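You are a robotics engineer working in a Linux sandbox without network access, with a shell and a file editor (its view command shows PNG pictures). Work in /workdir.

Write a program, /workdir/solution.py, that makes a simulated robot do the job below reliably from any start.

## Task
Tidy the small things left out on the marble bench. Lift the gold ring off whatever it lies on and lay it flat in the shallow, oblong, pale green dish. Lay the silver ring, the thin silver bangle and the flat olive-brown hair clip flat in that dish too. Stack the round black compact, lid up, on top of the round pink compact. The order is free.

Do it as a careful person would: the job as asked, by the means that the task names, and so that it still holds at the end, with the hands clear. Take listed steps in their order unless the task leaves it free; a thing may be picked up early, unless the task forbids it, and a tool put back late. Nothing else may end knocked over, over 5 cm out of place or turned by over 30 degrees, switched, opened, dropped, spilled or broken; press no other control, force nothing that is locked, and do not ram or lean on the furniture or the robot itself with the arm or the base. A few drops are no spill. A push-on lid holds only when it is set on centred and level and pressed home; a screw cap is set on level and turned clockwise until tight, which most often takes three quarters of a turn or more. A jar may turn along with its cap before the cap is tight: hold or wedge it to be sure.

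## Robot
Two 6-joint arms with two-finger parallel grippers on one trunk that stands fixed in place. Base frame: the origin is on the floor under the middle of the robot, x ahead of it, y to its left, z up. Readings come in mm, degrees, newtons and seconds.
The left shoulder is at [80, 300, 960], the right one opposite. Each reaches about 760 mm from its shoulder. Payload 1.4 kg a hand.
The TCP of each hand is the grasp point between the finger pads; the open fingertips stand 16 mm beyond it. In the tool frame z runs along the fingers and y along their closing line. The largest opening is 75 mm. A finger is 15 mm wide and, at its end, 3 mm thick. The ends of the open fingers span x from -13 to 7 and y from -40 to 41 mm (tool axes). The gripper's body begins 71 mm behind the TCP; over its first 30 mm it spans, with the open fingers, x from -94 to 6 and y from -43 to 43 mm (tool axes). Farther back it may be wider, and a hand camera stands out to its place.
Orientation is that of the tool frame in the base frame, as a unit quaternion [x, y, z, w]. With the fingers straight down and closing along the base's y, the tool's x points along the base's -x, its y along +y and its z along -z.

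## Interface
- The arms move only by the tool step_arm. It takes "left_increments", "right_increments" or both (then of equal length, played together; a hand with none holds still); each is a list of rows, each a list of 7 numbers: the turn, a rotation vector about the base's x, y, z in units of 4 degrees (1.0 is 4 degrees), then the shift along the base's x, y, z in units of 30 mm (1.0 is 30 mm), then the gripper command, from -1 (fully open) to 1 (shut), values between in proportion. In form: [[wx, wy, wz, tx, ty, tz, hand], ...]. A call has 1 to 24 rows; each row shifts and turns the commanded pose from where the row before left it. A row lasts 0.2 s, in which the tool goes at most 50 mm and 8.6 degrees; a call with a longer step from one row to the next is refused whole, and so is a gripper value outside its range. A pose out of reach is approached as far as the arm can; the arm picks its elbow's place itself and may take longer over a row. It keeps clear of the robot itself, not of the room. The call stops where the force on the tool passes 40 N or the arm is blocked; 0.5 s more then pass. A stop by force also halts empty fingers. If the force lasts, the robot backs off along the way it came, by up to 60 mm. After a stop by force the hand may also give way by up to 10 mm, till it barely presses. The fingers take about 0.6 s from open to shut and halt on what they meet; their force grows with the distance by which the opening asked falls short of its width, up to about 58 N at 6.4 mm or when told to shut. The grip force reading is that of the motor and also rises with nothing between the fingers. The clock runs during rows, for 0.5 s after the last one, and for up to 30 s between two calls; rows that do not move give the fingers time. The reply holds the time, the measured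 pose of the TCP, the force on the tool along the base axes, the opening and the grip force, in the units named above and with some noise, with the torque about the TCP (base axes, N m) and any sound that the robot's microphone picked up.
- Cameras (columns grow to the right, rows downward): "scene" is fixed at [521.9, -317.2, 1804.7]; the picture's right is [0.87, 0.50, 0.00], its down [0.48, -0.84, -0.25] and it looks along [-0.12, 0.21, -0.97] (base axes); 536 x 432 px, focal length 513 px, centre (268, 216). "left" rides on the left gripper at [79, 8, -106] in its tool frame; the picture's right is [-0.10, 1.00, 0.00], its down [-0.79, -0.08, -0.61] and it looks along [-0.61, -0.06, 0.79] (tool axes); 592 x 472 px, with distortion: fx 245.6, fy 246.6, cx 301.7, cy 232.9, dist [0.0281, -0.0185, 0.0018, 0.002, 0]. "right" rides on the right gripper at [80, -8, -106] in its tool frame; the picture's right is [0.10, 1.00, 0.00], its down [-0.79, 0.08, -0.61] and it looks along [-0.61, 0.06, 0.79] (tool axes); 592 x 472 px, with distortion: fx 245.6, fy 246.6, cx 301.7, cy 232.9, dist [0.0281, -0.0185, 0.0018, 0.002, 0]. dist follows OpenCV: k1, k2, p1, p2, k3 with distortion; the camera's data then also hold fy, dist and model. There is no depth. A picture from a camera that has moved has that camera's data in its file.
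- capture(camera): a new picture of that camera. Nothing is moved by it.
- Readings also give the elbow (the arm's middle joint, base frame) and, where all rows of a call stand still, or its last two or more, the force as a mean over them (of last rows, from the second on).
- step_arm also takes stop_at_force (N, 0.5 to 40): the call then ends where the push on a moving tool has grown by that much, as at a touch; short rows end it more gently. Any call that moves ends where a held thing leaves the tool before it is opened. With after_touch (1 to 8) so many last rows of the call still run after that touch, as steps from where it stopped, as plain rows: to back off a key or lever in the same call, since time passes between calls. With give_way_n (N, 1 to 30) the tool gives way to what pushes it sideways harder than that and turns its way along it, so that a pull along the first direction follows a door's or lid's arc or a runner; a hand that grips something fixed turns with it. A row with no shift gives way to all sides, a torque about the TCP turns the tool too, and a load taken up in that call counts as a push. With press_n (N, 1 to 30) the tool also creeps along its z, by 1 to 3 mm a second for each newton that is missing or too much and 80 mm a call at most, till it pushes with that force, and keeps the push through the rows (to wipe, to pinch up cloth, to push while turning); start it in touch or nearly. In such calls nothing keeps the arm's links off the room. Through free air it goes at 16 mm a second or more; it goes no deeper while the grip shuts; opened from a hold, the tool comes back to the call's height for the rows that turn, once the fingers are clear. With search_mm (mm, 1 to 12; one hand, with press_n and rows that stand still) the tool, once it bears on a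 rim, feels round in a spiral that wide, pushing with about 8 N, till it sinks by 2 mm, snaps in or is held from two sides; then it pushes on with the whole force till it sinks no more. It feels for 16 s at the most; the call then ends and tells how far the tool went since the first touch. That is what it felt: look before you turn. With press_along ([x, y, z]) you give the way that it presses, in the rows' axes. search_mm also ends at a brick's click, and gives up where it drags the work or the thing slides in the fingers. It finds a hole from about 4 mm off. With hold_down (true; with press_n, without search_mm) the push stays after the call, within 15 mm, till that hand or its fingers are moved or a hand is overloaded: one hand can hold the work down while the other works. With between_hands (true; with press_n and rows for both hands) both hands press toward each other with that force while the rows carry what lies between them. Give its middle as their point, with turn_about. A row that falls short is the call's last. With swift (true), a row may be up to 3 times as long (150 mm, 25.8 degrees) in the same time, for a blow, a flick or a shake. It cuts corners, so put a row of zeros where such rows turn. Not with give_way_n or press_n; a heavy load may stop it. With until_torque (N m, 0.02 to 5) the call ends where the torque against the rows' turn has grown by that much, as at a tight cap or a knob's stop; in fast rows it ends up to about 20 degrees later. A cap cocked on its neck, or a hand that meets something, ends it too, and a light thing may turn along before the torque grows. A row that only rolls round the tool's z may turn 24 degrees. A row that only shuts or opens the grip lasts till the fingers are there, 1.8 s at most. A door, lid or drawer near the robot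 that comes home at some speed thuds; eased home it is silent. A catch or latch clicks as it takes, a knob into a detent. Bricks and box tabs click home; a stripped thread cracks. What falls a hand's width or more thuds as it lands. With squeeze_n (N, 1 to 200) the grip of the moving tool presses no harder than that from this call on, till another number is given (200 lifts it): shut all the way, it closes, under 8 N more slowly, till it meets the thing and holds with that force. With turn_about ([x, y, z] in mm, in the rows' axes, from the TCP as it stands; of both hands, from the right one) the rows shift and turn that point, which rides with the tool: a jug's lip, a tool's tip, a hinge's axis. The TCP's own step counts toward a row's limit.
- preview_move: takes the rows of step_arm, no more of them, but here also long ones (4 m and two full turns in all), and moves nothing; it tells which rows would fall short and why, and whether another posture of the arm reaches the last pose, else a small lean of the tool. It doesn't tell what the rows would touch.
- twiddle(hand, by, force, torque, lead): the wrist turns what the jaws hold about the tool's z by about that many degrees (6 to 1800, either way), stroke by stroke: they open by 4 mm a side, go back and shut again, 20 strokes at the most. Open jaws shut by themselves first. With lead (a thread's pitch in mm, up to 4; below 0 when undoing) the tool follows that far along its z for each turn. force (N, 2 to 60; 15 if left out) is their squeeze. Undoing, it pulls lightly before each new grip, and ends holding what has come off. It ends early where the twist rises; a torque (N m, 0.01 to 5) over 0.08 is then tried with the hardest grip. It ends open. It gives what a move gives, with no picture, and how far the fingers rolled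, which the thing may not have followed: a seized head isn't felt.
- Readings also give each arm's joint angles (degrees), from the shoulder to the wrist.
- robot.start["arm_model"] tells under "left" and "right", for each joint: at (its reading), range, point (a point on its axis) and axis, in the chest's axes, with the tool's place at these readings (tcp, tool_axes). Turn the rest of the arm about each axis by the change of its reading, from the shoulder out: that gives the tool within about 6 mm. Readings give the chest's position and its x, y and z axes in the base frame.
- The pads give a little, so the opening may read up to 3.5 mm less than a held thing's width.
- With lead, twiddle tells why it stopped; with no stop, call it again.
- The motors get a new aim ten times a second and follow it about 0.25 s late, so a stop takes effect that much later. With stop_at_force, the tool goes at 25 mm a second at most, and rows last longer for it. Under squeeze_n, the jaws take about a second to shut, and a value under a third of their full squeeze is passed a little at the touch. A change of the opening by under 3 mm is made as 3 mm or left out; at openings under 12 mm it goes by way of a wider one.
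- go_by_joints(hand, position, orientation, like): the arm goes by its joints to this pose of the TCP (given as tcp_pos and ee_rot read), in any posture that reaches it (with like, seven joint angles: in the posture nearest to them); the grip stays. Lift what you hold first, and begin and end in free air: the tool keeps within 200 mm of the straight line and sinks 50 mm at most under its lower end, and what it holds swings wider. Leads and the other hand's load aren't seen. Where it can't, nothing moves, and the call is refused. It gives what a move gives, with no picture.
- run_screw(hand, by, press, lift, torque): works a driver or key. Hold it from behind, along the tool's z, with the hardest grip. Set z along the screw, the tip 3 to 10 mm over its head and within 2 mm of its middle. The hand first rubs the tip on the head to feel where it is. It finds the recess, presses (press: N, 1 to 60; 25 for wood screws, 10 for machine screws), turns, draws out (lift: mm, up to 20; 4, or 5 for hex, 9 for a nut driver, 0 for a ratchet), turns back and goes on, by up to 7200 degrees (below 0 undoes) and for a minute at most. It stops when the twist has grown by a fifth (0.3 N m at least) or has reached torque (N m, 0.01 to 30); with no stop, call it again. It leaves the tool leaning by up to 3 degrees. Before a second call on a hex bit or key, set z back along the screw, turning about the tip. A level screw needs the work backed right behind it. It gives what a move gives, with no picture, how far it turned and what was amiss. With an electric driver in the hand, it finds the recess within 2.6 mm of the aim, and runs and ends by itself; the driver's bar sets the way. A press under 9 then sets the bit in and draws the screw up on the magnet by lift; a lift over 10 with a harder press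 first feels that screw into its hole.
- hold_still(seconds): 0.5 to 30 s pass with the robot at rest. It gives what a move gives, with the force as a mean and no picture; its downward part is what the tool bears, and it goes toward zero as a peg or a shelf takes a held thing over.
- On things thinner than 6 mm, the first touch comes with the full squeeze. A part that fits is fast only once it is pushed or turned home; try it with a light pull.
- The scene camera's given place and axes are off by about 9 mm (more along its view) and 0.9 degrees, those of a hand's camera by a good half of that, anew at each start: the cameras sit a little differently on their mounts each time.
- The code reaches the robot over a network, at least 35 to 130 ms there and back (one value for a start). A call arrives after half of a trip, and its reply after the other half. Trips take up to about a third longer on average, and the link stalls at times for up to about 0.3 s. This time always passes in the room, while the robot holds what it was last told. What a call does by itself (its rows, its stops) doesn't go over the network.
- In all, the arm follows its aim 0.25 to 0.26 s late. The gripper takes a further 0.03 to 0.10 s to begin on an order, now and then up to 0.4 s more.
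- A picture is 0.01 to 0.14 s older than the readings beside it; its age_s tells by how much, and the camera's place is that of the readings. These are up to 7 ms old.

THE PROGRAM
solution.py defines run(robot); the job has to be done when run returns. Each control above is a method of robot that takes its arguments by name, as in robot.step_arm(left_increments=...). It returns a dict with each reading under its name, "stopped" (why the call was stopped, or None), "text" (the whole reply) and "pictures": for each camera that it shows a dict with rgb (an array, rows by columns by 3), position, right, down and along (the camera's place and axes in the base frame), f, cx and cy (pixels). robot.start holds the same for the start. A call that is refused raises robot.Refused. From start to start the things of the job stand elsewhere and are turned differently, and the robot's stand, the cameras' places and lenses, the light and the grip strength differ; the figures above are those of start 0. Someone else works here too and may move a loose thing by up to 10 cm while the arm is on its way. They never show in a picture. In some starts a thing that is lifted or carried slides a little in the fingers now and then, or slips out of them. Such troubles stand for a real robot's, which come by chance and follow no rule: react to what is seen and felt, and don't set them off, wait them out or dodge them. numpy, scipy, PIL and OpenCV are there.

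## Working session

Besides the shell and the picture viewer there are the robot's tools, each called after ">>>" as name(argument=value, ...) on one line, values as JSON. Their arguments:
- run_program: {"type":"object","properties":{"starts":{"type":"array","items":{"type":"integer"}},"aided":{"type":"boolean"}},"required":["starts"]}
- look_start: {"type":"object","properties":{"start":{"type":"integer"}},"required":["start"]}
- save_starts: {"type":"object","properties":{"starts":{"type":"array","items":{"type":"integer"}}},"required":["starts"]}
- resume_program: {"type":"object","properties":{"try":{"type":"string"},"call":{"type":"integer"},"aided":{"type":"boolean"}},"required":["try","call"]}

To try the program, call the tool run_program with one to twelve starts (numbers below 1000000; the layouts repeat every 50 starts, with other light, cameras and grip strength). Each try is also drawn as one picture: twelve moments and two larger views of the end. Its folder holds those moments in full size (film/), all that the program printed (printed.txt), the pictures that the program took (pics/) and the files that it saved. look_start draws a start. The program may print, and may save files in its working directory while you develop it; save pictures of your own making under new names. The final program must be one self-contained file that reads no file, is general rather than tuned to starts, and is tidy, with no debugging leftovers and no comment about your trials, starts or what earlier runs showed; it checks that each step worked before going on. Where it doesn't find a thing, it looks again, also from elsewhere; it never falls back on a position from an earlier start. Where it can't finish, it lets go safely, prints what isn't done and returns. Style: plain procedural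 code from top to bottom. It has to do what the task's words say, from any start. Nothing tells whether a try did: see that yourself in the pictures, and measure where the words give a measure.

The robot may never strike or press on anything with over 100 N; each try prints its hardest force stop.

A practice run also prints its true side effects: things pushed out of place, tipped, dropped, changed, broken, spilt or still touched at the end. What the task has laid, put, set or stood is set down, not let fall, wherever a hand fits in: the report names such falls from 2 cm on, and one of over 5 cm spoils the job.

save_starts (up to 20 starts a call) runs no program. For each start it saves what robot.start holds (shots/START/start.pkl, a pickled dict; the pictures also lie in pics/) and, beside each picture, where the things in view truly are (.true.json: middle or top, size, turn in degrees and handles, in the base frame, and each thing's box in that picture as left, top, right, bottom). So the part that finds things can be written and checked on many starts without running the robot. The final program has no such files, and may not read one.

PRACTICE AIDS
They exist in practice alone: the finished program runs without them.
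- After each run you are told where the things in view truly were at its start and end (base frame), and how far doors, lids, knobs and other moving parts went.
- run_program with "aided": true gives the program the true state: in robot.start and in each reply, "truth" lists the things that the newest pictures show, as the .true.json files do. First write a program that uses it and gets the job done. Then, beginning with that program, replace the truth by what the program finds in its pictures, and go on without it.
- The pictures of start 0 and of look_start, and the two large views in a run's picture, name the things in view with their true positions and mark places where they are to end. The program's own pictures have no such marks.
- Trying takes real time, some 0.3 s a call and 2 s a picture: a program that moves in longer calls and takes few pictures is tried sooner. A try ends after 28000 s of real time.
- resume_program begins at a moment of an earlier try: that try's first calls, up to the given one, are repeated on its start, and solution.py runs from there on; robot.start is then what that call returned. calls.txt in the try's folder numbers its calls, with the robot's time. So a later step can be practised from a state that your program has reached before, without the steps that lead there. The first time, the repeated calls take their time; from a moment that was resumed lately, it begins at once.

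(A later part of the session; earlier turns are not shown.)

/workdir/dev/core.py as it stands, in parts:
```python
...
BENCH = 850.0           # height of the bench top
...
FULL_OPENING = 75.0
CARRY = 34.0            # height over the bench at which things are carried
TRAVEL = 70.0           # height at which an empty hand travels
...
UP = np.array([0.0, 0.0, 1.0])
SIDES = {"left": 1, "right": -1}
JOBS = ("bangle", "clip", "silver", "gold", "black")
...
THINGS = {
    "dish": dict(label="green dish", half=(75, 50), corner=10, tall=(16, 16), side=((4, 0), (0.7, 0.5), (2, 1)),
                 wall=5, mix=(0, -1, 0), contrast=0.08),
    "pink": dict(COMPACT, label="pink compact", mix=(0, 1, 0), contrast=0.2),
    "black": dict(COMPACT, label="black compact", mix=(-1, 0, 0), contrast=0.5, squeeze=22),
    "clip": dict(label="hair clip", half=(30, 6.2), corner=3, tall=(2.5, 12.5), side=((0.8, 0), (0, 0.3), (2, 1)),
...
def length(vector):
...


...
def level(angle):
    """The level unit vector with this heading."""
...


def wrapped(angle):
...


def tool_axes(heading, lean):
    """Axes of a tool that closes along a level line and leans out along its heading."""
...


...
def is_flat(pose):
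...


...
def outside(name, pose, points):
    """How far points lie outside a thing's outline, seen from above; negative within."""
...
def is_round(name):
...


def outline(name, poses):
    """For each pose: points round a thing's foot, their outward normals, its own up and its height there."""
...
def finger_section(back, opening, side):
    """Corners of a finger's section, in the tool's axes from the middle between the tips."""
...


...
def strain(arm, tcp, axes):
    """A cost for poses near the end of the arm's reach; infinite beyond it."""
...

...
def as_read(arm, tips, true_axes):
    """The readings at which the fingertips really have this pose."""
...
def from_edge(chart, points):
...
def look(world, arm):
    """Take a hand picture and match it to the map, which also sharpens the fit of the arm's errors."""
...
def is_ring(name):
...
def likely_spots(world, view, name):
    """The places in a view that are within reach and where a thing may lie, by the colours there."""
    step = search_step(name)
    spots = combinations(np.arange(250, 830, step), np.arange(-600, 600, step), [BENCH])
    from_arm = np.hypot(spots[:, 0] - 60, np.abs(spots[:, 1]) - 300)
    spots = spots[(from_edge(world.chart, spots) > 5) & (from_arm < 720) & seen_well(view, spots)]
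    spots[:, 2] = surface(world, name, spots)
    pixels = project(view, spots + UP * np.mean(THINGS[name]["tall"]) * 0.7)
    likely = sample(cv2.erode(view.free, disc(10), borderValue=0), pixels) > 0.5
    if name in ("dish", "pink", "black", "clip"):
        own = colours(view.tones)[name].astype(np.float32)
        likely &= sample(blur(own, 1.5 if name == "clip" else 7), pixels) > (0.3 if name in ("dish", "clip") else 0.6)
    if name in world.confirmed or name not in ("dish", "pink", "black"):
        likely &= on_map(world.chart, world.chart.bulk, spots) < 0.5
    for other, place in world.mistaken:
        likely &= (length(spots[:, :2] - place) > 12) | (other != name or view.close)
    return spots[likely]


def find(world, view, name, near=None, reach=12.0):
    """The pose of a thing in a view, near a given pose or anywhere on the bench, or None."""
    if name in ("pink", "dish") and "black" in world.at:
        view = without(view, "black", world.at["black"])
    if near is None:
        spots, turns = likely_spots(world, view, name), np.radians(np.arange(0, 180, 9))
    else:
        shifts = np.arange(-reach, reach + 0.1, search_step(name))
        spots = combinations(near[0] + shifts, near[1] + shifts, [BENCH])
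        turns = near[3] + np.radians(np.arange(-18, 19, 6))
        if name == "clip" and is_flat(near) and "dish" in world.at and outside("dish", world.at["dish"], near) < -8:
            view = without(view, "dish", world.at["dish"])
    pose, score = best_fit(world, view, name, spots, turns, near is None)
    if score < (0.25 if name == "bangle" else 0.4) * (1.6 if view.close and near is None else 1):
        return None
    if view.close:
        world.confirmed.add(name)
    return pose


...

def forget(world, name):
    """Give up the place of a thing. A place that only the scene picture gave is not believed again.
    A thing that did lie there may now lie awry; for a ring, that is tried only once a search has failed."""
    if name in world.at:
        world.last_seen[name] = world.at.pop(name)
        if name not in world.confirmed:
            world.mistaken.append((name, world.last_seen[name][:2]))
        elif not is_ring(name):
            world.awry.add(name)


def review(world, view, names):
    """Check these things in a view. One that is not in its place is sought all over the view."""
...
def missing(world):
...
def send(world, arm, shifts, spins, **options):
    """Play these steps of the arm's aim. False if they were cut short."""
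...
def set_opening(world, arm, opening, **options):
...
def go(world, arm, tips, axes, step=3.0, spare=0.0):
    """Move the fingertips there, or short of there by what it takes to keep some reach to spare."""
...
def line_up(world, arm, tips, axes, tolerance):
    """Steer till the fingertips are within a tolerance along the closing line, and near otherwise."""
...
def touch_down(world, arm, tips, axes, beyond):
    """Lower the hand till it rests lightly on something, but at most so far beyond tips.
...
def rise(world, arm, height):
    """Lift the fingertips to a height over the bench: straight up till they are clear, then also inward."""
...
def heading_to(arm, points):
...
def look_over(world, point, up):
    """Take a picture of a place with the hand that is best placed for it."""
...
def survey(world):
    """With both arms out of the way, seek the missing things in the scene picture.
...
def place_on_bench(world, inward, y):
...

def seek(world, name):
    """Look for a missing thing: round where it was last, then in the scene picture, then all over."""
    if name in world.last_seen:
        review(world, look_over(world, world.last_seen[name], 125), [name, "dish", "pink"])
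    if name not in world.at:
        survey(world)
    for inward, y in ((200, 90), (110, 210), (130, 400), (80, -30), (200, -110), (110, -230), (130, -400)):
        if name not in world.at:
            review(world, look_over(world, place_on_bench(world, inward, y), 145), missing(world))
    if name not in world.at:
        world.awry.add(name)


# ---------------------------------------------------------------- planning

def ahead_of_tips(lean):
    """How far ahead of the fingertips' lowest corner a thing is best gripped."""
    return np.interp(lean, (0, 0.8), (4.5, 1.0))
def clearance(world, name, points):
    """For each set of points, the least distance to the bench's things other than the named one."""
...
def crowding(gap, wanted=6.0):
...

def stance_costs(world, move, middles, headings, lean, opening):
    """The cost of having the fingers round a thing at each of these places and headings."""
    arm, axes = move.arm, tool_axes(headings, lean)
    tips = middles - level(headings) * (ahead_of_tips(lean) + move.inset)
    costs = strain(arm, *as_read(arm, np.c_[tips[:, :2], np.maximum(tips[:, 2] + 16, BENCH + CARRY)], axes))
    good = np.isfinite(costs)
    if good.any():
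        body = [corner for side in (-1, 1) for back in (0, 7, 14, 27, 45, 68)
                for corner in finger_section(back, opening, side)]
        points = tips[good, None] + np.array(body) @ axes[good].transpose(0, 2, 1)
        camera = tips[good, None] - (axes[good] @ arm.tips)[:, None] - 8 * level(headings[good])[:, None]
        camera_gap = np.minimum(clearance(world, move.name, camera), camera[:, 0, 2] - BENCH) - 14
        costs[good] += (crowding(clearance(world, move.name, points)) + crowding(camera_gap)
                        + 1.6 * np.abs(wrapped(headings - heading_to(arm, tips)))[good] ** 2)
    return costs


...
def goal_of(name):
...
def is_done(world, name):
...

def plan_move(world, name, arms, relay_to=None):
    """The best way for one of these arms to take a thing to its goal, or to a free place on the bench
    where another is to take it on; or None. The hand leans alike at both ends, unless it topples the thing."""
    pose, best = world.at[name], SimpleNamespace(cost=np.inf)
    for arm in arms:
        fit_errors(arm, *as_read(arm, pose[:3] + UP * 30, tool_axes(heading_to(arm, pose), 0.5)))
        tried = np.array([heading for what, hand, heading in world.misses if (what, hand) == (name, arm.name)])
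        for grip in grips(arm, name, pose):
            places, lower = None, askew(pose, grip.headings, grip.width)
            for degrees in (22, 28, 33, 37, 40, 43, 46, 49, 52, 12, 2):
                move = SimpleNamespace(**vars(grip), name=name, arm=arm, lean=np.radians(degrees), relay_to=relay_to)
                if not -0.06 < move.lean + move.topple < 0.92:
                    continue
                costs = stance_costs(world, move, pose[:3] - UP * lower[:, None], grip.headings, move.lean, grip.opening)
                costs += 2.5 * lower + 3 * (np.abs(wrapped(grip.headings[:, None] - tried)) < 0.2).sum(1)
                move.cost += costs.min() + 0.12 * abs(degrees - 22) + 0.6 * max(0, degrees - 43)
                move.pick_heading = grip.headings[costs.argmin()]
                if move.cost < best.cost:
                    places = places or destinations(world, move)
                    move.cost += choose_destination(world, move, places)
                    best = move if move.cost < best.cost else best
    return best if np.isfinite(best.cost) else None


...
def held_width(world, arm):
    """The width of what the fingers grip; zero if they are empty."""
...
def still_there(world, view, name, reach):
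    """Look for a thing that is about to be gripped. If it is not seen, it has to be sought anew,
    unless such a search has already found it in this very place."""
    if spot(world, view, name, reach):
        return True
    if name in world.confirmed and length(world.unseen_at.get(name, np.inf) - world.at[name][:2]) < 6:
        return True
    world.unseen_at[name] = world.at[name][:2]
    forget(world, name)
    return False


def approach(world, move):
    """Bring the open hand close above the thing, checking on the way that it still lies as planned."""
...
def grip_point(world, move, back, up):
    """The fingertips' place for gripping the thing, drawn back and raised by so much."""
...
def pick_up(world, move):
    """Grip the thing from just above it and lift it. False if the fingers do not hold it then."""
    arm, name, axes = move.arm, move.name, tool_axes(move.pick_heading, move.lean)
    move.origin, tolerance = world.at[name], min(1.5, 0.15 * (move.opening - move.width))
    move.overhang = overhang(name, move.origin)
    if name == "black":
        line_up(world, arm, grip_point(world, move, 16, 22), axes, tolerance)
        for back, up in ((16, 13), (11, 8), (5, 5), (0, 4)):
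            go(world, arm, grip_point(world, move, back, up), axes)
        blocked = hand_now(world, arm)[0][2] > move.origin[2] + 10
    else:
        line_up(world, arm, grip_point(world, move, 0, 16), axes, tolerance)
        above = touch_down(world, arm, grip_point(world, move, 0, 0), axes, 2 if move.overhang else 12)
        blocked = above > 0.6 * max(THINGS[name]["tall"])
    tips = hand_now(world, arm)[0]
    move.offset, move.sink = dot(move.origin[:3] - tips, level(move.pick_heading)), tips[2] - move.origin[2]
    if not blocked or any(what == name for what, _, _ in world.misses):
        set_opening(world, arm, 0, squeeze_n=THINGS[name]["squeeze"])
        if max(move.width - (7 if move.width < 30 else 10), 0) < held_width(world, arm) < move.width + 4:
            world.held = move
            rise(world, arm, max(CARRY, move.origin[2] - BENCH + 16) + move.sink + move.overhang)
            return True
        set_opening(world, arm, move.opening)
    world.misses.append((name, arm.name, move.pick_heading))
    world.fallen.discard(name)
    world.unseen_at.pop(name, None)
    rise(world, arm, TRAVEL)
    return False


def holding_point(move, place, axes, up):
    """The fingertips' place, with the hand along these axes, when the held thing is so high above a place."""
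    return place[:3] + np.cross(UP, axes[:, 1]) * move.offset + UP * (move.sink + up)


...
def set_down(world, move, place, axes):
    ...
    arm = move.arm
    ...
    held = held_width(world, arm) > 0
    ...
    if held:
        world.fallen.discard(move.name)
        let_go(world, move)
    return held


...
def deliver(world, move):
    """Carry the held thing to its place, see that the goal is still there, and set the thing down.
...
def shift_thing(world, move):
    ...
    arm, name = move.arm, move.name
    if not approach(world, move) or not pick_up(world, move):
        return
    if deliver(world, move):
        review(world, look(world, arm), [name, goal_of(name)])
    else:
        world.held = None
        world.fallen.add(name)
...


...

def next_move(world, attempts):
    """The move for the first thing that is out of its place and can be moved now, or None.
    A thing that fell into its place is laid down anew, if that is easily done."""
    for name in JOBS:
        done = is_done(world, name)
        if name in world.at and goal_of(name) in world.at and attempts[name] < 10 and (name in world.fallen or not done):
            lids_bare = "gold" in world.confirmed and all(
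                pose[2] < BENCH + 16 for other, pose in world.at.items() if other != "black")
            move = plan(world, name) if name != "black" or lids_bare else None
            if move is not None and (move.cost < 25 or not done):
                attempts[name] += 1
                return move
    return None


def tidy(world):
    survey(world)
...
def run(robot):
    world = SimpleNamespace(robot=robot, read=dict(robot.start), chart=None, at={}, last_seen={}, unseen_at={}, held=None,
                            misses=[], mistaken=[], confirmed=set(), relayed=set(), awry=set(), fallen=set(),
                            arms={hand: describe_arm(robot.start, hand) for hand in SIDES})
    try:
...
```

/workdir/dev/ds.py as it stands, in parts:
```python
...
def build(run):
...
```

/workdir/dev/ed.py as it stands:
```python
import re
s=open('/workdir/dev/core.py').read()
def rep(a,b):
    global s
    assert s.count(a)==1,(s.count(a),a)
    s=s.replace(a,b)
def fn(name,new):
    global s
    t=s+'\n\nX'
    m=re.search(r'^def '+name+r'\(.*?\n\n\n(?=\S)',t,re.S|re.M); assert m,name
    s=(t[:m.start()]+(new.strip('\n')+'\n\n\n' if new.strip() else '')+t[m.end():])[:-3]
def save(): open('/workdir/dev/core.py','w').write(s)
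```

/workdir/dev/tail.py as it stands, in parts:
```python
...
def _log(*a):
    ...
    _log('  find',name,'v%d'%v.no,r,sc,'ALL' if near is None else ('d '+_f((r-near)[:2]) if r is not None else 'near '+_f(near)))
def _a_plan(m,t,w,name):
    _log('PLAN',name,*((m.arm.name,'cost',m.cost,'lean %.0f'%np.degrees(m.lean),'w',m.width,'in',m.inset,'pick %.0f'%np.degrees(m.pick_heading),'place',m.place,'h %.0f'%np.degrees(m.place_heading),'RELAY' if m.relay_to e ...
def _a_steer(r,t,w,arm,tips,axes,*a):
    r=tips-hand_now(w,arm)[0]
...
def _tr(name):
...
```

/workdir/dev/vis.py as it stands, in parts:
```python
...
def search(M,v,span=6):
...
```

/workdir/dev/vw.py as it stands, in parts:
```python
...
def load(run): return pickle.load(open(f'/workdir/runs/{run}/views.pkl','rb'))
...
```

View /workdir/runs/021_start60/film.png

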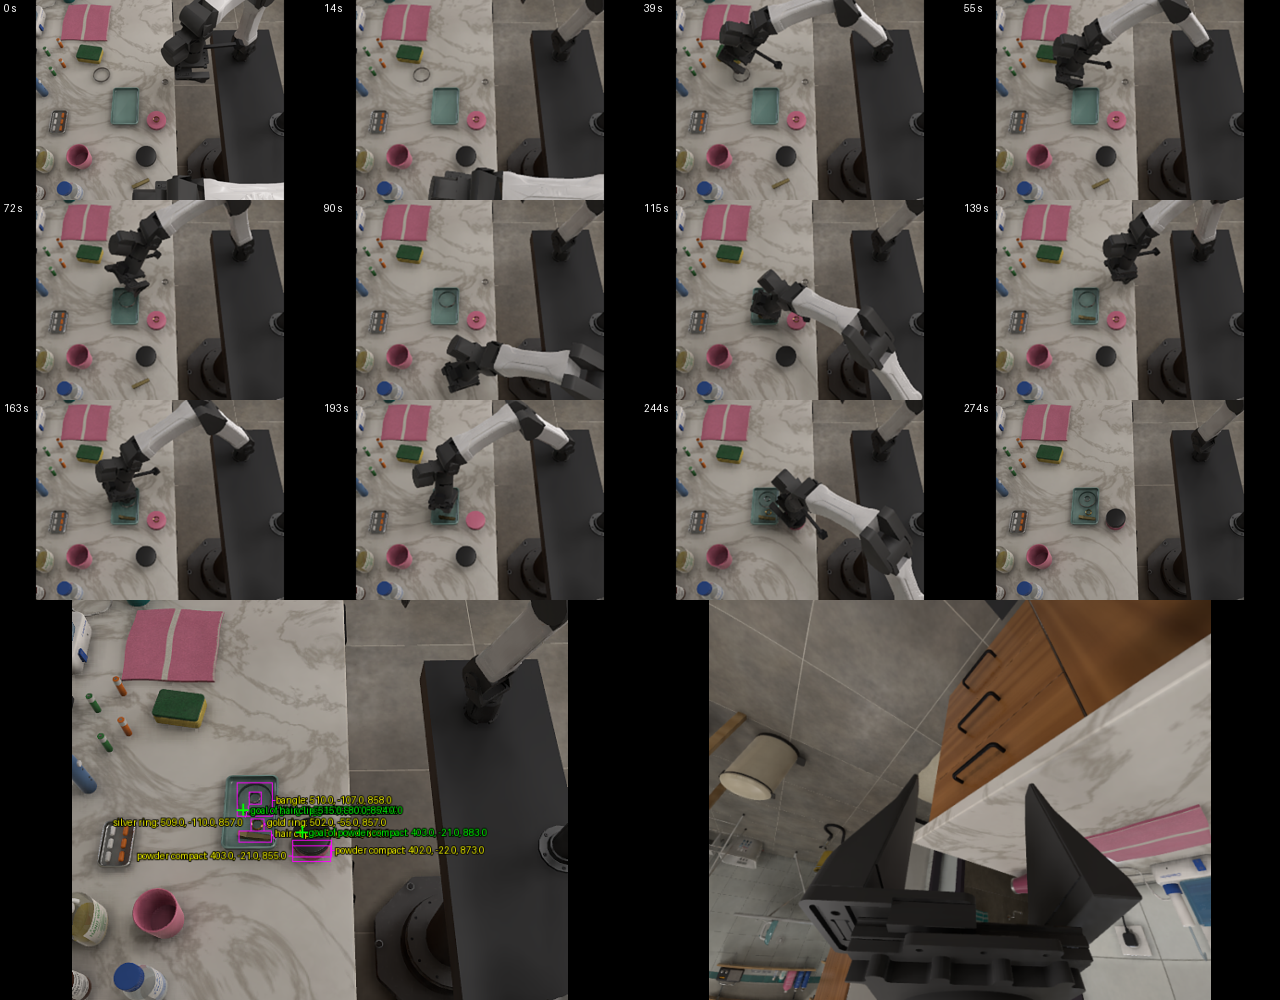

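```bash
cd /workdir; cat > dev/w1.py <<'E'
import re,glob,collections
W=collections.defaultdict(list)
for p in sorted(glob.glob('/workdir/runs/01[4-9]*/trace.txt')+glob.glob('/workdir/runs/02*/trace.txt')):
    plan=None
    for l in open(p):
        m=re.search(r'PLAN (\w+) \w+ cost (\S+) lean (\d+) w (\S+) in (\S+)',l)
        if m: plan=m
        m=re.search(r'opening 0.00 -> (\S+) (\S+)',l)
        if m and plan: W[plan[1],plan[4],plan[5]].append((float(m[1]),float(plan[2])))
for k,v in W.items():
    v.sort(); print(k,len(v),[x[0] for x in v[:4]],'..',v[len(v)//2][0],'..',v[-5:], 'costs',sorted(round(x[1]) for x in v)[-8:])
E
python3 dev/w1.py; cat dev/lib.py; cat dev/build.py; cat dev/vw.py
```

```text
('bangle', '66', '0.00') 44 [61.2, 62.0, 62.0, 62.1] .. 64.2 .. [(65.3, 2.98), (65.3, 9.11), (65.4, 3.03), (65.4, 3.29), (65.5, 52.55)] costs [12, 15, 15, 16, 23, 49, 53, 54]
('clip', '12.40', '0') 22 [11.4, 11.9, 11.9, 12.0] .. 12.2 .. [(12.3, 5.37), (12.3, 6.09), (12.3, 8.52), (12.4, 4.01), (12.4, 6.1)] costs [9, 9, 9, 9, 10, 10, 14, 19]
('silver', '23.00', '0.00') 47 [0.0, 0.0, 10.8, 21.1] .. 21.8 .. [(22.2, 2.52), (22.2, 2.62), (25.5, 9.39), (25.5, 18.61), (25.6, 9.94)] costs [3, 6, 9, 9, 10, 11, 19, 53]
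('gold', '22', '0.00') 36 [20.2, 20.2, 20.5, 20.6] .. 21.0 .. [(21.2, 6.05), (21.2, 10.17), (21.3, 1.63), (21.3, 5.22), (21.3, 12.51)] costs [10, 11, 13, 15, 17, 30, 42, 44]
('black', '70', '0.00') 43 [67.5, 67.8, 67.8, 67.8] .. 68.9 .. [(69.2, 33.09), (69.3, 0.0), (69.3, 0.0), (69.3, 0.0), (69.3, 0.4)] costs [2, 2, 3, 3, 4, 33, 34, 35]
('clip', '60', '0') 2 [59.5, 59.5] .. 59.5 .. [(59.5, 17.68), (59.5, 17.78)] costs [18, 18]
('clip', '12.40', '16') 6 [12.2, 12.3, 12.3, 12.3] .. 12.3 .. [(12.3, 8.58), (12.3, 9.89), (12.3, 12.84), (12.3, 17.72), (12.5, 10.77)] costs [9, 10, 11, 13, 18, 25]
('clip', '12.40', '0.00') 18 [12.0, 12.0, 12.0, 12.0] .. 12.0 .. [(12.3, 4.98), (12.3, 5.02), (14.2, 10.41), (14.2, 10.82), (14.2, 72.35)] costs [10, 10, 11, 11, 14, 14, 44, 72]
('clip', '60', '0.00') 4 [59.4, 59.5, 59.5, 59.5] .. 59.5 .. [(59.4, 40.22), (59.5, 17.75), (59.5, 43.9), (59.5, 55.4)] costs [18, 40, 44, 55]
('clip', '8.00', '0.00') 1 [6.2] .. 6.2 .. [(6.2, 54.42)] costs [54]
import sys,json,glob; sys.path.insert(0,'/workdir/dev')
from vw import *
import core
def mk(d):
    v=view_of(dict(rgb=d['rgb'],right=d['axes'][:,0],down=d['axes'][:,1],along=d['axes'][:,2],position=d['place'],f=d['focal'][0],fy=d['focal'][1],cx=d['centre'][0]+.5,cy=d['centre'][1]+.5,dist=d['lens']))
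    v.close=d['close']; v.free=d['free'].astype(np.float32); return v
def prep(ch,d):
    view=mk(d)
    if not view.close:
        balance(view, ch.points[ch.bare > 0][::9]); return view
    points,_,bare=map_window(ch,view,3); balance(view,points[bare>0])
    view.light = blur(view.tones[..., 0], 0.7)
    marble = colours(np.dstack([view.light, blur(view.tones[..., 1:], 1.5)]))["marble"].astype(np.uint8)
    view.bare = cv2.erode(cv2.morphologyEx(marble, cv2.MORPH_CLOSE, disc(1)), disc(4)) * view.free
    return view
def jsons(run): return [json.load(open(f)) for f in sorted(glob.glob(f'/workdir/runs/{run}/pics/*.json')) if 'true' not in f and '/000_' not in f]
def crop(d,pose,name,half,s=4,line=False):
    v=SimpleNamespace(**d); c=project(v,np.array(pose[:3])+[0,0,3]); M=np.array([[s,0,half*s-c[0]*s],[0,s,half*s-c[1]*s]],float)
    im=cv2.warpAffine(d['rgb'][:,:,::-1].copy(),M,(int(2*half*s),int(2*half*s)),flags=cv2.INTER_CUBIC)
    if line:
        for q in project(v,silhouette(v,name,np.array(pose)[None])[0][0]): cv2.circle(im,tuple((M@[*q,1]).round().astype(int).tolist()),1,(0,0,255),-1)
    return im
def world_of(ch,at): 
    return SimpleNamespace(chart=ch,at=dict(at),mistaken=[],last_seen={},confirmed=set(),awry=set())
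def dataset(pat='*',close=None):
    for f in sorted(glob.glob(f'/workdir/v/ds/{pat}.pkl')):
        P=pickle.load(open(f,'rb')); ch=make_map(mk({**P['scene'],'free':np.ones_like(P['scene']['free'])}))
        first={}
        for d in P['views']: d['true']={k:np.r_[p,0,0,0][:7] for k,p in d['true'].items()}
        for d in P['views']: first={**d['true'],**first}
        mark_clutter(world_of(ch,first))
        for d in P['views']:
            if close is None or d['close']==close: yield world_of(ch,d['true']),d
def thumb(d,p,n,top,bot,size=180):
    half=max(12,1.5*THINGS[n]['half'][0]*d['focal'][0]/length(d['place']-p[:3])+4)
    im=cv2.resize(crop(d,p,n,half,size/2/half,False),(size,size))
    cv2.putText(im,top,(2,12),0,.42,(0,255,255)); cv2.putText(im,bot,(2,size-6),0,.45,(0,255,255)); return im
def sheet(ims,N=40,cols=10,path='/workdir/v/a.png'):
    if len(ims)>N: ims=[ims[i] for i in np.linspace(0,len(ims)-1,N).astype(int)]
    if ims: cv2.imwrite(path,mont(ims,min(cols,len(ims))))
import sys
s=open('/workdir/dev/core.py').read()
if len(sys.argv)>1: s+=open('/workdir/dev/tail.py').read()
if len(sys.argv)>2: s+=open('/workdir/dev/drop.py').read()+'_DROP=%r\n'%sys.argv[2].split(',')
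open('/workdir/solution.py','w').write(s); compile(s,'solution.py','exec')
# view dev pictures: python3 dev/vw.py RUN out.png v1 v2 ... [-r raw] [-s scale]
import sys,pickle; sys.path.insert(0,'/workdir/dev')
from core import *; from mont import mont
def load(run): return pickle.load(open(f'/workdir/runs/{run}/views.pkl','rb'))
def draw(d,raw=False,s=1,crop=None):
    v=SimpleNamespace(**d); im=cv2.resize(d['rgb'][:,:,::-1].copy(),None,fx=s,fy=s,interpolation=cv2.INTER_CUBIC)
    if not raw:
        cs,_=cv2.findContours(cv2.resize(d['free'],None,fx=s,fy=s),cv2.RETR_LIST,cv2.CHAIN_APPROX_NONE); cv2.drawContours(im,cs,-1,(255,128,0),1)
        def o(n,p,c):
            for q in project(v,silhouette(v,n,p[None])[0][0]):
                if np.abs(q).max()<900: cv2.circle(im,tuple(((q+.5)*s).astype(int).tolist()),1,c,-1)
        for n,p in d['at'].items(): o(n,p,(0,255,255))
        for n,near,r in d['finds']:
            if r is not None: o(n,r,(0,0,255))
    if crop: im=im[int(crop[1]*s):int(crop[3]*s),int(crop[0]*s):int(crop[2]*s)].copy()
    return im
if __name__=='__main__':
    a=sys.argv[1:]; raw='-r' in a; a=[x for x in a if x!='-r']; s=1; crop=None; cols=3
    if '-s' in a: i=a.index('-s'); s=float(a[i+1]); del a[i:i+2]
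    if '-n' in a: i=a.index('-n'); cols=int(a[i+1]); del a[i:i+2]
    if '-c' in a: i=a.index('-c'); crop=eval(a[i+1]); del a[i:i+2]
    D=load(a[0]); ims=[]
    for k in a[2:]:
        if ':' in k: r,k=k.split(':'); D=load(r)
        im=draw(D['views'][int(k)],raw,s,crop); cv2.putText(im,k,(4,16),0,.6,(0,255,0),2); ims.append(im)
    cv2.imwrite(a[1],mont(ims,min(cols,len(ims))))
```

```bash
cd /workdir; grep -n -B2 -A22 'c96 PLAN clip' runs/020_start67/trace.txt | cut -c1-150; sed -n 85,98p runs/020_start67/calls.txt | cut -c1-100
```

```text
127-149.0 c96   find clip v14 [572.7 64.3 850.0 176d] (0.91,1.00,1.00) ALL
128-149.0 c96 SEEK clip [572.7 64.3 850.0 176d]
129:149.0 c96 PLAN clip left cost 72.35 lean 40 w 12.40 in 0.00 pick -4 place [450.0 -88.0 850.0 165d] h -15 RELAY  cpu 0.64
130-152.8 c97     go z 70.0 elb 67 miss fwd 0.7 side -2.7 up -2.7 F [-5.4, 2.1, -0.8]
131-153.8 c99 look 15 l fit 0.89 n 9 tips [557.0 73.1 922.8] roll 0.1 scale -0.006 cpu 0.13
132-153.8 c99   find clip v15 [571.5 65.2 850.0 175d] (0.64,1.00,1.00) d [-1.1 0.9]
133-156.2 c100     go z 21.0 elb 69 miss fwd 2.7 side -0.7 up 0.5 F [-1.7, 1.7, 2.1]
134-157.3 c102 look 16 l fit 0.87 n 10 tips [567.4 66.3 870.4] roll 0.5 scale -0.006 cpu 0.09
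135-157.3 c102   find clip v16 [571.1 65.7 850.0 175d] (0.61,1.00,0.88) d [-0.4 0.4]
136-159.4 c103     go z 11.4 elb 69 miss fwd -1.8 side 1.1 up 0.2 F [-2.0, 1.4, 0.6]
137-160.9 c104     go z 5.0 elb 71 miss fwd -1.5 side 1.0 up -1.0 F [3.6, -3.7, -0.1]
138-162.3 c105     go z 2.6 elb 72 miss fwd -2.0 side 0.8 up -3.2 F [4.5, -3.5, 2.7]
139-163.6 c106     go z 2.2 elb 71 miss fwd -1.9 side 1.0 up -3.4 F [-1.5, 0.9, 1.7]
140-165.0 c107     go z 2.1 elb 71 miss fwd -1.7 side 1.1 up -3.1 F [-1.7, 0.4, 3.1]
141-166.3 c108     go z 1.7 elb 72 miss fwd -1.1 side 1.6 up -3.5 F [1.5, -0.3, 4.5]
142-167.1 c109   touch 5.68 miss fwd -1.0 side 1.1 [-2.2, 0.6, 0.2]
143-172.6 c110   opening 0.00 -> 14.20 14.50
144-174.6 c111     go z 39.7 elb 65 miss fwd 10.5 side -5.1 up 16.1 F [-1.2, 0.5, -4.6]
145-175.9 c112     go z 39.7 elb 63 miss fwd -0.4 side 0.8 up 2.2 F [-0.7, 0.1, -4.3]
146-175.9 c112 PICK clip True 14.10 z 37.52
147-175.9 c112       T[552, 64, 885] y175 tilt3
148-178.3 c113     go z 39.7 elb 69 miss fwd 0.4 side -2.8 up 0.9 F [-3.2, 4.0, -2.8]
149-180.6 c114     go z 39.7 elb 64 miss fwd -0.7 side 0.4 up -3.7 F [1.2, -0.2, -1.5]
150-180.6 c114   carry True w 14.10 T[446, -98, 891] y165 tilt2
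151-181.7 c116 look 17 l fit 0.67 n 11 tips [448.4 -87.4 892.2] roll 0.1 scale -0.007 cpu 0.13
85 136.7 s step_arm
86 138.6 s step_arm
87 139.6 s step_arm
88 140.6 s step_arm
89 141.5 s step_arm
90 143.0 s hold_still
91 143.1 s capture
92 144.4 s step_arm
93 145.8 s step_arm
94 147.9 s step_arm
95 149.0 s hold_still
96 149.0 s capture
97 152.8 s step_arm
98 153.8 s hold_still
```

```bash
cd /workdir/dev; cp core.py ../bak/core7.py; cat > p.py <<'E'
from ed import *
fn('forget','''def forget(world, name):
    """Give up the place of a thing. A place that only the scene picture gave is not believed again."""
    if name in world.confirmed:
        world.confirmed.remove(name)
        world.last_seen[name] = world.at.pop(name)
        if not is_ring(name):
            world.awry.add(name)
    elif name in world.at:
        world.mistaken.append((name, world.at[name][:2]))
        world.last_seen.setdefault(name, world.at.pop(name))
''')
rep('if name in world.confirmed or name not in ("dish", "pink", "black"):','if name in world.awry or name not in ("dish", "pink", "black"):')
fn('seek','''def seek(world, name):
    """Look for a missing thing: round where it was last, then in the scene picture, then all over.
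    A ring is taken to lie awry only where no flat one is found."""
    if name in world.last_seen:
        view = look_over(world, world.last_seen[name], 125)
        review(world, view, [name, "dish", "pink"])
        if name not in world.at and name in world.fallen - world.awry:
            world.awry.add(name)
            review(world, view, [name])
    if name not in world.at:
        survey(world)
    for inward, y in ((200, 90), (110, 210), (130, 400), (80, -30), (200, -110), (110, -230), (130, -400)):
        if name not in world.at:
            review(world, look_over(world, place_on_bench(world, inward, y), 145), missing(world))
    if name not in world.at and is_ring(name):
        world.awry.add(name)
''')
rep('''        if name == "clip" and is_flat(near) and "dish" in world.at and outside("dish", world.at["dish"], near) < -8:
''','''        small = name == "clip" or is_ring(name)
        if small and is_flat(near) and "dish" in world.at and outside("dish", world.at["dish"], near) < -8:
''')
fn('stance_costs','''def finger_room(world, move, tips, axes, opening):
    """For each pose of the hand, how far the fingers keep from other things while they close on the thing."""
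    sections = [(back, opening) for back in (0, 7, 14, 27, 45, 68)] + [(back, move.width) for back in (0, 14)]
    body = np.array([corner for side in (-1, 1) for section in sections for corner in finger_section(*section, side)])
    return clearance(world, move.name, tips[..., None, :] + body @ np.swapaxes(axes, -1, -2))


def stance_costs(world, move, middles, headings, lean, opening):
    """The cost of having the fingers round a thing at each of these places and headings."""
    arm, axes = move.arm, tool_axes(headings, lean)
    tips = middles - level(headings) * (ahead_of_tips(lean) + move.inset)
    costs = strain(arm, *as_read(arm, np.c_[tips[:, :2], np.maximum(tips[:, 2] + 16, BENCH + CARRY)], axes))
    good = np.isfinite(costs)
    if good.any():
        camera = tips[good, None] - (axes[good] @ arm.tips)[:, None] - 8 * level(headings[good])[:, None]
        camera_gap = np.minimum(clearance(world, move.name, camera), camera[:, 0, 2] - BENCH) - 14
        costs[good] += (crowding(finger_room(world, move, tips[good], axes[good], opening)) + crowding(camera_gap)
                        + 1.6 * np.abs(wrapped(headings - heading_to(arm, tips)))[good] ** 2)
    return costs
''')
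fn('grips','''def grip_of(headings, width, twist=0.0, inset=0.0, topple=0.0, cost=0.0):
    """A way to grip a thing, at any of these headings. Twist is the thing's yaw from the heading, inset how far
    short of its middle it is held, and topple the change of lean that lays it over from its edge."""
    return SimpleNamespace(headings=headings, width=width, twist=twist, inset=inset, topple=topple, cost=cost,
                           opening=min(max(width, 12) + 13, FULL_OPENING), drag=None)


def grips(arm, name, pose):
    long, short = THINGS[name]["half"]
    if is_round(name):
        swings = np.radians(np.arange(-90, 91, 15 if is_flat(pose) else 5))
        return [grip_of(heading_to(arm, pose) + swings, 2 * short)]
    ways = []
    for twist in (0, np.pi):
        ways.append(grip_of(pose[3:4] - twist, 8.0 if pose[6] else 2 * short, twist, cost=25 * (pose[6] != 0)))
        if is_flat(pose):
            ways.append(grip_of(pose[3:4] - twist, 2 * short, twist, inset=16, cost=3))
    for twist in (-np.pi / 2, np.pi / 2):
        ways.append(grip_of(pose[3:4] - twist, 2 * long, twist, topple=0.8 * np.sin(pose[6]) * np.sin(twist), cost=6))
    return ways
''')
fn('plan','''def plan_drag(world, name, arms):
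    """A short drag, with the shut fingers on or in a thing, away from what hems it in; or None."""
    pose, best = world.at[name], SimpleNamespace(cost=np.inf)
    shifts = 24 * level(np.radians(np.arange(0, 360, 20)))
    ways = outline(name, pose[None])[0] + np.multiply.outer([0.25, 0.5, 1], shifts)[:, :, None]
    shift = shifts[np.minimum(clearance(world, name, ways), from_edge(world.chart, ways).min(-1)).sum(0).argmax()]
    offset = shift if name == "bangle" else UP * (0 if is_ring(name) else np.mean(THINGS[name]["tall"]))
    for arm in arms:
        grip = grip_of(heading_to(arm, pose) + np.radians(np.arange(-60, 61, 10)), 0.0)
        for degrees in (22, 28, 33, 37, 40, 43, 46, 49, 52):
            move = SimpleNamespace(**vars(grip), name=name, arm=arm, lean=np.radians(degrees))
            costs = sum(stance_costs(world, move, pose[:3] + offset + step, grip.headings, move.lean, 0.0)
                        for step in (0, shift))
            move.cost, move.pick_heading = costs.min() + 0.12 * degrees, grip.headings[costs.argmin()]
            move.opening, move.drag = FULL_OPENING, (offset, shift)
            best = move if move.cost < best.cost else best
    return best if np.isfinite(best.cost) else None


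def plan(world, name):
    """A direct move if there is a fair one, else one that brings the thing within the other arm's reach.
    A thing that leans or stands on its edge is first laid flat on the bench, one that is hemmed in dragged free."""
    arms, goal = [arm for arm in world.arms.values() if arm.calibrated], world.at[goal_of(name)]
    nearer = min(arms, key=lambda arm: length(goal[:2] - arm.base[:2]))
    if is_flat(world.at[name]):
        move = plan_move(world, name, arms)
        if move is None or (move.cost > 28 and move.arm is not nearer and name not in world.relayed):
            move = plan_move(world, name, [arm for arm in arms if arm is not nearer], nearer) or move
    else:
        move = plan_move(world, name, arms, nearer)
    if move is not None and world.dragged.count(name) < 3 and not is_done(world, name):
        axes = tool_axes(move.pick_heading, move.lean)
        if finger_room(world, move, grip_point(world, move, 0, 0), axes, move.opening) < 0.5:
            return plan_drag(world, name, arms) or move
    return move
''')
rep('''        if max(move.width - (7 if move.width < 30 else 10), 0) < held_width(world, arm) < move.width + 4:
''','''        widest = move.width + (1.2 if is_flat(move.origin) else 4)
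        if max(move.width - (7 if move.width < 30 else 10), 0) < held_width(world, arm) < widest:
''')
rep('''    world.fallen.discard(name)
    world.unseen_at''','''    world.unseen_at''')
rep('''        world.fallen.discard(move.name)
''','')
rep('''def holding_point(''','''def drag(world, move):
    """Rest the shut fingers on or in the thing, and draw it along with a light push."""
    arm, axes, (offset, shift) = move.arm, tool_axes(move.pick_heading, move.lean), move.drag
    tips = grip_point(world, move, 0, 0) + offset
    set_opening(world, arm, 0, squeeze_n=10)
    line_up(world, arm, tips + UP * 14, axes, 1.0)
    above = touch_down(world, arm, tips, axes, 8)
    send(world, arm, -UP[None] * 7, np.zeros((1, 3)))
    go(world, arm, tips + UP * above + shift, axes)
    world.at[move.name] = world.at[move.name] + np.r_[shift, np.zeros(4)]
    world.dragged.append(move.name)
    rise(world, arm, TRAVEL)


def holding_point(''')
rep('''    if not approach(world, move) or not pick_up(world, move):
        return
    if deliver(world, move):
        review(world, look(world, arm), [name, goal_of(name)])
    else:
''','''    if not approach(world, move):
        return
    if move.drag is not None:
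        drag(world, move)
    elif not pick_up(world, move):
        return
    elif deliver(world, move):
        review(world, look(world, arm), [name, goal_of(name)])
    else:
''')
fn('next_move','''def next_move(world, attempts):
    """The move for the first thing that is out of its place and can be moved now, or None.
    A thing that fell into its place is laid down anew, if that is easily done."""
    lids_bare = "gold" in world.confirmed and all(
        pose[2] < BENCH + 16 for other, pose in world.at.items() if other != "black")
    for name in JOBS:
        done, fallen = is_done(world, name), name in world.fallen
        possible = {name, goal_of(name)} <= set(world.at) and (name != "black" or lids_bare)
        if possible and (fallen or not done) and attempts[name] + 2 * len(missed(world, name)) < 20:
            world.fallen.discard(name)
            move = plan(world, name)
            if move is not None and (move.cost < 25 or not done):
                attempts[name] += 1
                return move
    return None
''')
rep('''def plan_move(''','''def missed(world, name):
    """The hand and heading of each grip that failed on a thing."""
    return [(hand, heading) for what, hand, heading in world.misses if what == name]


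def plan_move(''')
rep('''np.array([heading for what, hand, heading in world.misses if (what, hand) == (name, arm.name)])''','''np.array([heading for hand, heading in missed(world, name) if hand == arm.name])''')
rep('''any(what == name for what, _, _ in world.misses)''','''missed(world, name)''')
rep('''misses=[], mistaken=[],''','''misses=[], mistaken=[], dragged=[],''')
save()
E
python3 p.py
python3 - <<'E'
s=open('/workdir/dev/tail.py').read()
s=s.replace("""def _a_plan(m,t,w,name):
""","""def _a_plan(m,t,w,name):
    if m and m.drag is not None: return _log('PLAN',name,m.arm.name,'DRAG cost',m.cost,'lean %.0f'%np.degrees(m.lean),'pick %.0f'%np.degrees(m.pick_heading),m.drag,_tr(name))
""")
open('/workdir/dev/tail.py','w').write(s)
E
cat > resume.py <<'E'
# resume.py RUN name[,name] : dev build that can start from a moment of RUN (names = things marked awry)
import sys,pickle,subprocess
subprocess.run(['python3','/workdir/dev/build.py','dev'])
S=pickle.load(open(f'/workdir/runs/{sys.argv[1]}/views.pkl','rb'))['start']
open('/workdir/solution.py','a').write('''
_S=%r
_AWRY=%r
_run3=run; _tidy=tidy
def tidy(world):
    world.awry|=set(_AWRY); _tidy(world)
def run(robot):
    st=dict(robot.start); st.update(robot.hold_still(seconds=.5)); st.update(_S)
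    st['pictures']={h:robot.capture(camera=h)['pictures'][h] for h in SIDES}
    _run3(SimpleNamespace(start=st,Refused=robot.Refused,**{n:getattr(robot,n) for n in('step_arm','capture','hold_still')}))
'''%({k:S[k] for k in('arm_model','chest position')},sys.argv[2].split(',') if len(sys.argv)>2 else []))
E
python3 resume.py 020_start67; tail -c 600 ../solution.py; cat e8.py
```

```text
se, False, False, False, False, False, False], 'tcp': [398.5, -300.5, -75.4], 'tool_axes': [[-1.0, -0.0072, -0.0051], [-0.0072, 0.9999, -0.0077], [0.0051, -0.0076, -1.0]]}}, 'chest position': [0.0, 0.0, 960.2]}
_AWRY=[]
_run3=run; _tidy=tidy
def tidy(world):
    world.awry|=set(_AWRY); _tidy(world)
def run(robot):
    st=dict(robot.start); st.update(robot.hold_still(seconds=.5)); st.update(_S)
    st['pictures']={h:robot.capture(camera=h)['pictures'][h] for h in SIDES}
    _run3(SimpleNamespace(start=st,Refused=robot.Refused,**{n:getattr(robot,n) for n in('step_arm','capture','hold_still')}))
# near search on relevant views (incl. leaning): e8.py names
from lib import *
cv2.setNumThreads(1)
def cases(n):
    for c in pickle.load(open(f'/workdir/v/rel_{n}.pkl','rb')):
        c.v.tones=c.v.tones.astype(np.float32); c.v.free=c.v.free.astype(np.float32); c.w=world_of(SimpleNamespace(edge=c.edge),c.at); c.w.confirmed=set(THINGS); yield c
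def show(c,n,r,top,bot):
    hh=max(20,int(1.4*THINGS[n]["half"][0]*246/length(c.v.place-r[:3]))); im=cv2.resize(crop(c.d,r,n,hh,100/hh,True),(200,200))
    cv2.putText(im,top,(2,12),0,.42,(0,255,255)); cv2.putText(im,bot,(2,194),0,.42,(0,255,255)); return im
S=[0]; _bf=core.best_fit
def bf(*a):
    r=_bf(*a); S[0]=r[1]; return r
core.best_fit=bf
if __name__=='__main__':
  bad=[]
  for n in sys.argv[1].split(','):
    rng=np.random.default_rng(0); R=[]
    for c in cases(n):
        p=c.at[n]; tilt=c.d["tilt"][n]; tilt=0 if tilt>165 else tilt; r=find(c.w,c.v,n,p+[*rng.uniform(-4,4,2),0,0,0,0,0],12)
        e=np.nan if r is None else length(r[:2]-p[:2]); got=np.nan if r is None else np.degrees(np.arccos(np.cos(length(r[4:6]))*abs(np.cos(r[6]))))
        wrong=(tilt>6)!=(got>6); R.append((e,wrong,tilt>6,S[0]))
        if not e<4 or wrong or (tilt>6 and len(sys.argv)>2): bad.append(show(c,n,p if r is None else r,f'{c.tag} {n} e{e:.0f}',f'tilt {tilt} got {got:.0f}'))
    R=np.array(R,float)
    for k in (0,1):
        r=R[R[:,2]==k]
        if len(r): print(n,['flat','tilted'][k],len(r),'miss',np.isnan(r[:,0]).sum(),'off',(r[:,0]>4).sum(),'wrong attitude',r[:,1].sum(),'err',np.round(np.nanpercentile(r[:,0],[50,90]),1),"score",np.round(np.percentile(r[:,3],[0,5,50,100]),2))
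  print(len(bad)); sheet(bad,36,9)
```

>>> resume_program(try="020_start67", call=96, aided=true)

```text
start 67: the program ran to its end; ended at 402 s after 163 calls; force stops 0; side effects: none; picture: runs/022_start67/film.png
truly, at the start (base frame, mm): gold ring middle [450.0, 30.0, 871.0], turned -90.0 degrees; jewellery dish top [565.0, -30.0, 854.0], turned -90.0 degrees; silver ring middle [412.0, -58.0, 853.0], turned -102.0 degrees; bangle middle [544.0, -169.0, 854.0], turned 157.0 degrees; hair clip middle [557.0, 89.0, 854.0], turned 180.0 degrees; powder compact middle [507.0, 243.0, 855.0], turned -123.0 degrees; powder compact middle [450.0, 30.0, 855.0], turned -90.0 degrees; compact lid middle [450.0, 30.0, 865.0], turned to -0.0 degrees (shut 0.0, open 115.0); jewellery dish middle [565.0, -30.0, 858.0], turned -90.0 degrees; sponge middle [720.0, -260.0, 866.0]; compact lid middle [507.0, 243.0, 865.0], turned to -0.0 degrees (shut 0.0, open 115.0); hair clip jaw middle [554.0, 89.0, 857.0], turned to -0.0 degrees (shut 0.0, open 28.0); face cloth middle [757.0, -442.0, 853.0], its own corners [[658.0, -338.0, 853.0], [652.0, -536.0, 853.0], [851.0, -542.0, 853.0], [857.0, -345.0, 853.0]], 100% lying open; dental drawer middle [567.0, -615.0, 697.0], slid to 0.0 (shut 0.0, open 336.0)
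truly, at the end (base frame, mm): gold ring middle [586.0, -10.0, 857.0], turned -73.0 degrees; jewellery dish top [565.0, -31.0, 854.0], turned -90.0 degrees; silver ring middle [562.0, -62.0, 857.0], turned -112.0 degrees; bangle middle [566.0, -60.0, 858.0], turned -174.0 degrees; hair clip middle [559.0, 16.0, 858.0], turned 170.0 degrees; powder compact middle [452.0, 27.0, 873.0], turned -150.0 degrees; powder compact middle [454.0, 30.0, 855.0], turned -90.0 degrees
truly, parts that move: compact lid turns from 0 (shut) to 115 (open) degrees: -0 at the start, -0 to -0 on the way, -0 at the end; compact lid turns from 0 (shut) to 115 (open) degrees: -0 at the start, -0 to -0 on the way, -0 at the end; hair clip jaw turns from 0 (shut) to 28 (open) degrees: -0 at the start, -0 to -0 on the way, -0 at the end; dental drawer slides from 0 (shut) to 336 (open) mm: 0 at the start, 0 to 0 on the way, 0 at the end; Sunday lid turns from 0 (shut) to 120 (open) degrees: -0 at the start, -0 to -0 on the way, -0 at the end; compact lid turns from 0 (shut) to 115 (open) degrees: -0 at the start, -0 to -0 on the way, -0 at the end; hand wash bottle pump slides from 0 (shut) to 12 (open) mm: -0 at the start, -0 to -0 on the way, -0 at the end; electric toothbrush button slides from 0 (shut) to 2 (open) mm: -0 at the start, -0 to -0 on the way, -0 at the end
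All five things are in their places.
```

```bash
cd /workdir/dev; python3 ds.py 020_start52 020_start58 020_start67 018_start12 2>&1 | tail -3; python3 mkrel.py | tail; (python3 e8.py silver & python3 e8.py gold; wait)
```

```text
    for t in json.load(open(f'shots/{n}/pics/000_{c}.true.json'))['things']:
                       ~~~~^^^^^^^^^^^^^^^^^^^^^^^^^^^^^^^^^^^^^
FileNotFoundError: [Errno 2] No such file or directory: 'shots/2/pics/000_scene.true.json'
bangle 183 53
clip 130 21
silver 136 38
gold 100 10
black 152 35
gold flat 96 miss 0 off 0 wrong attitude 0.0 err [0.7 1.3] score [0.71 0.87 1.   1.  ]
gold tilted 4 miss 1 off 3 wrong attitude 2.0 err [6.1 7.2] score [0.15 0.21 0.72 0.94]
4
silver flat 136 miss 9 off 6 wrong attitude 0.0 err [0.8 2.1] score [0.15 0.26 0.72 0.95]
15
```

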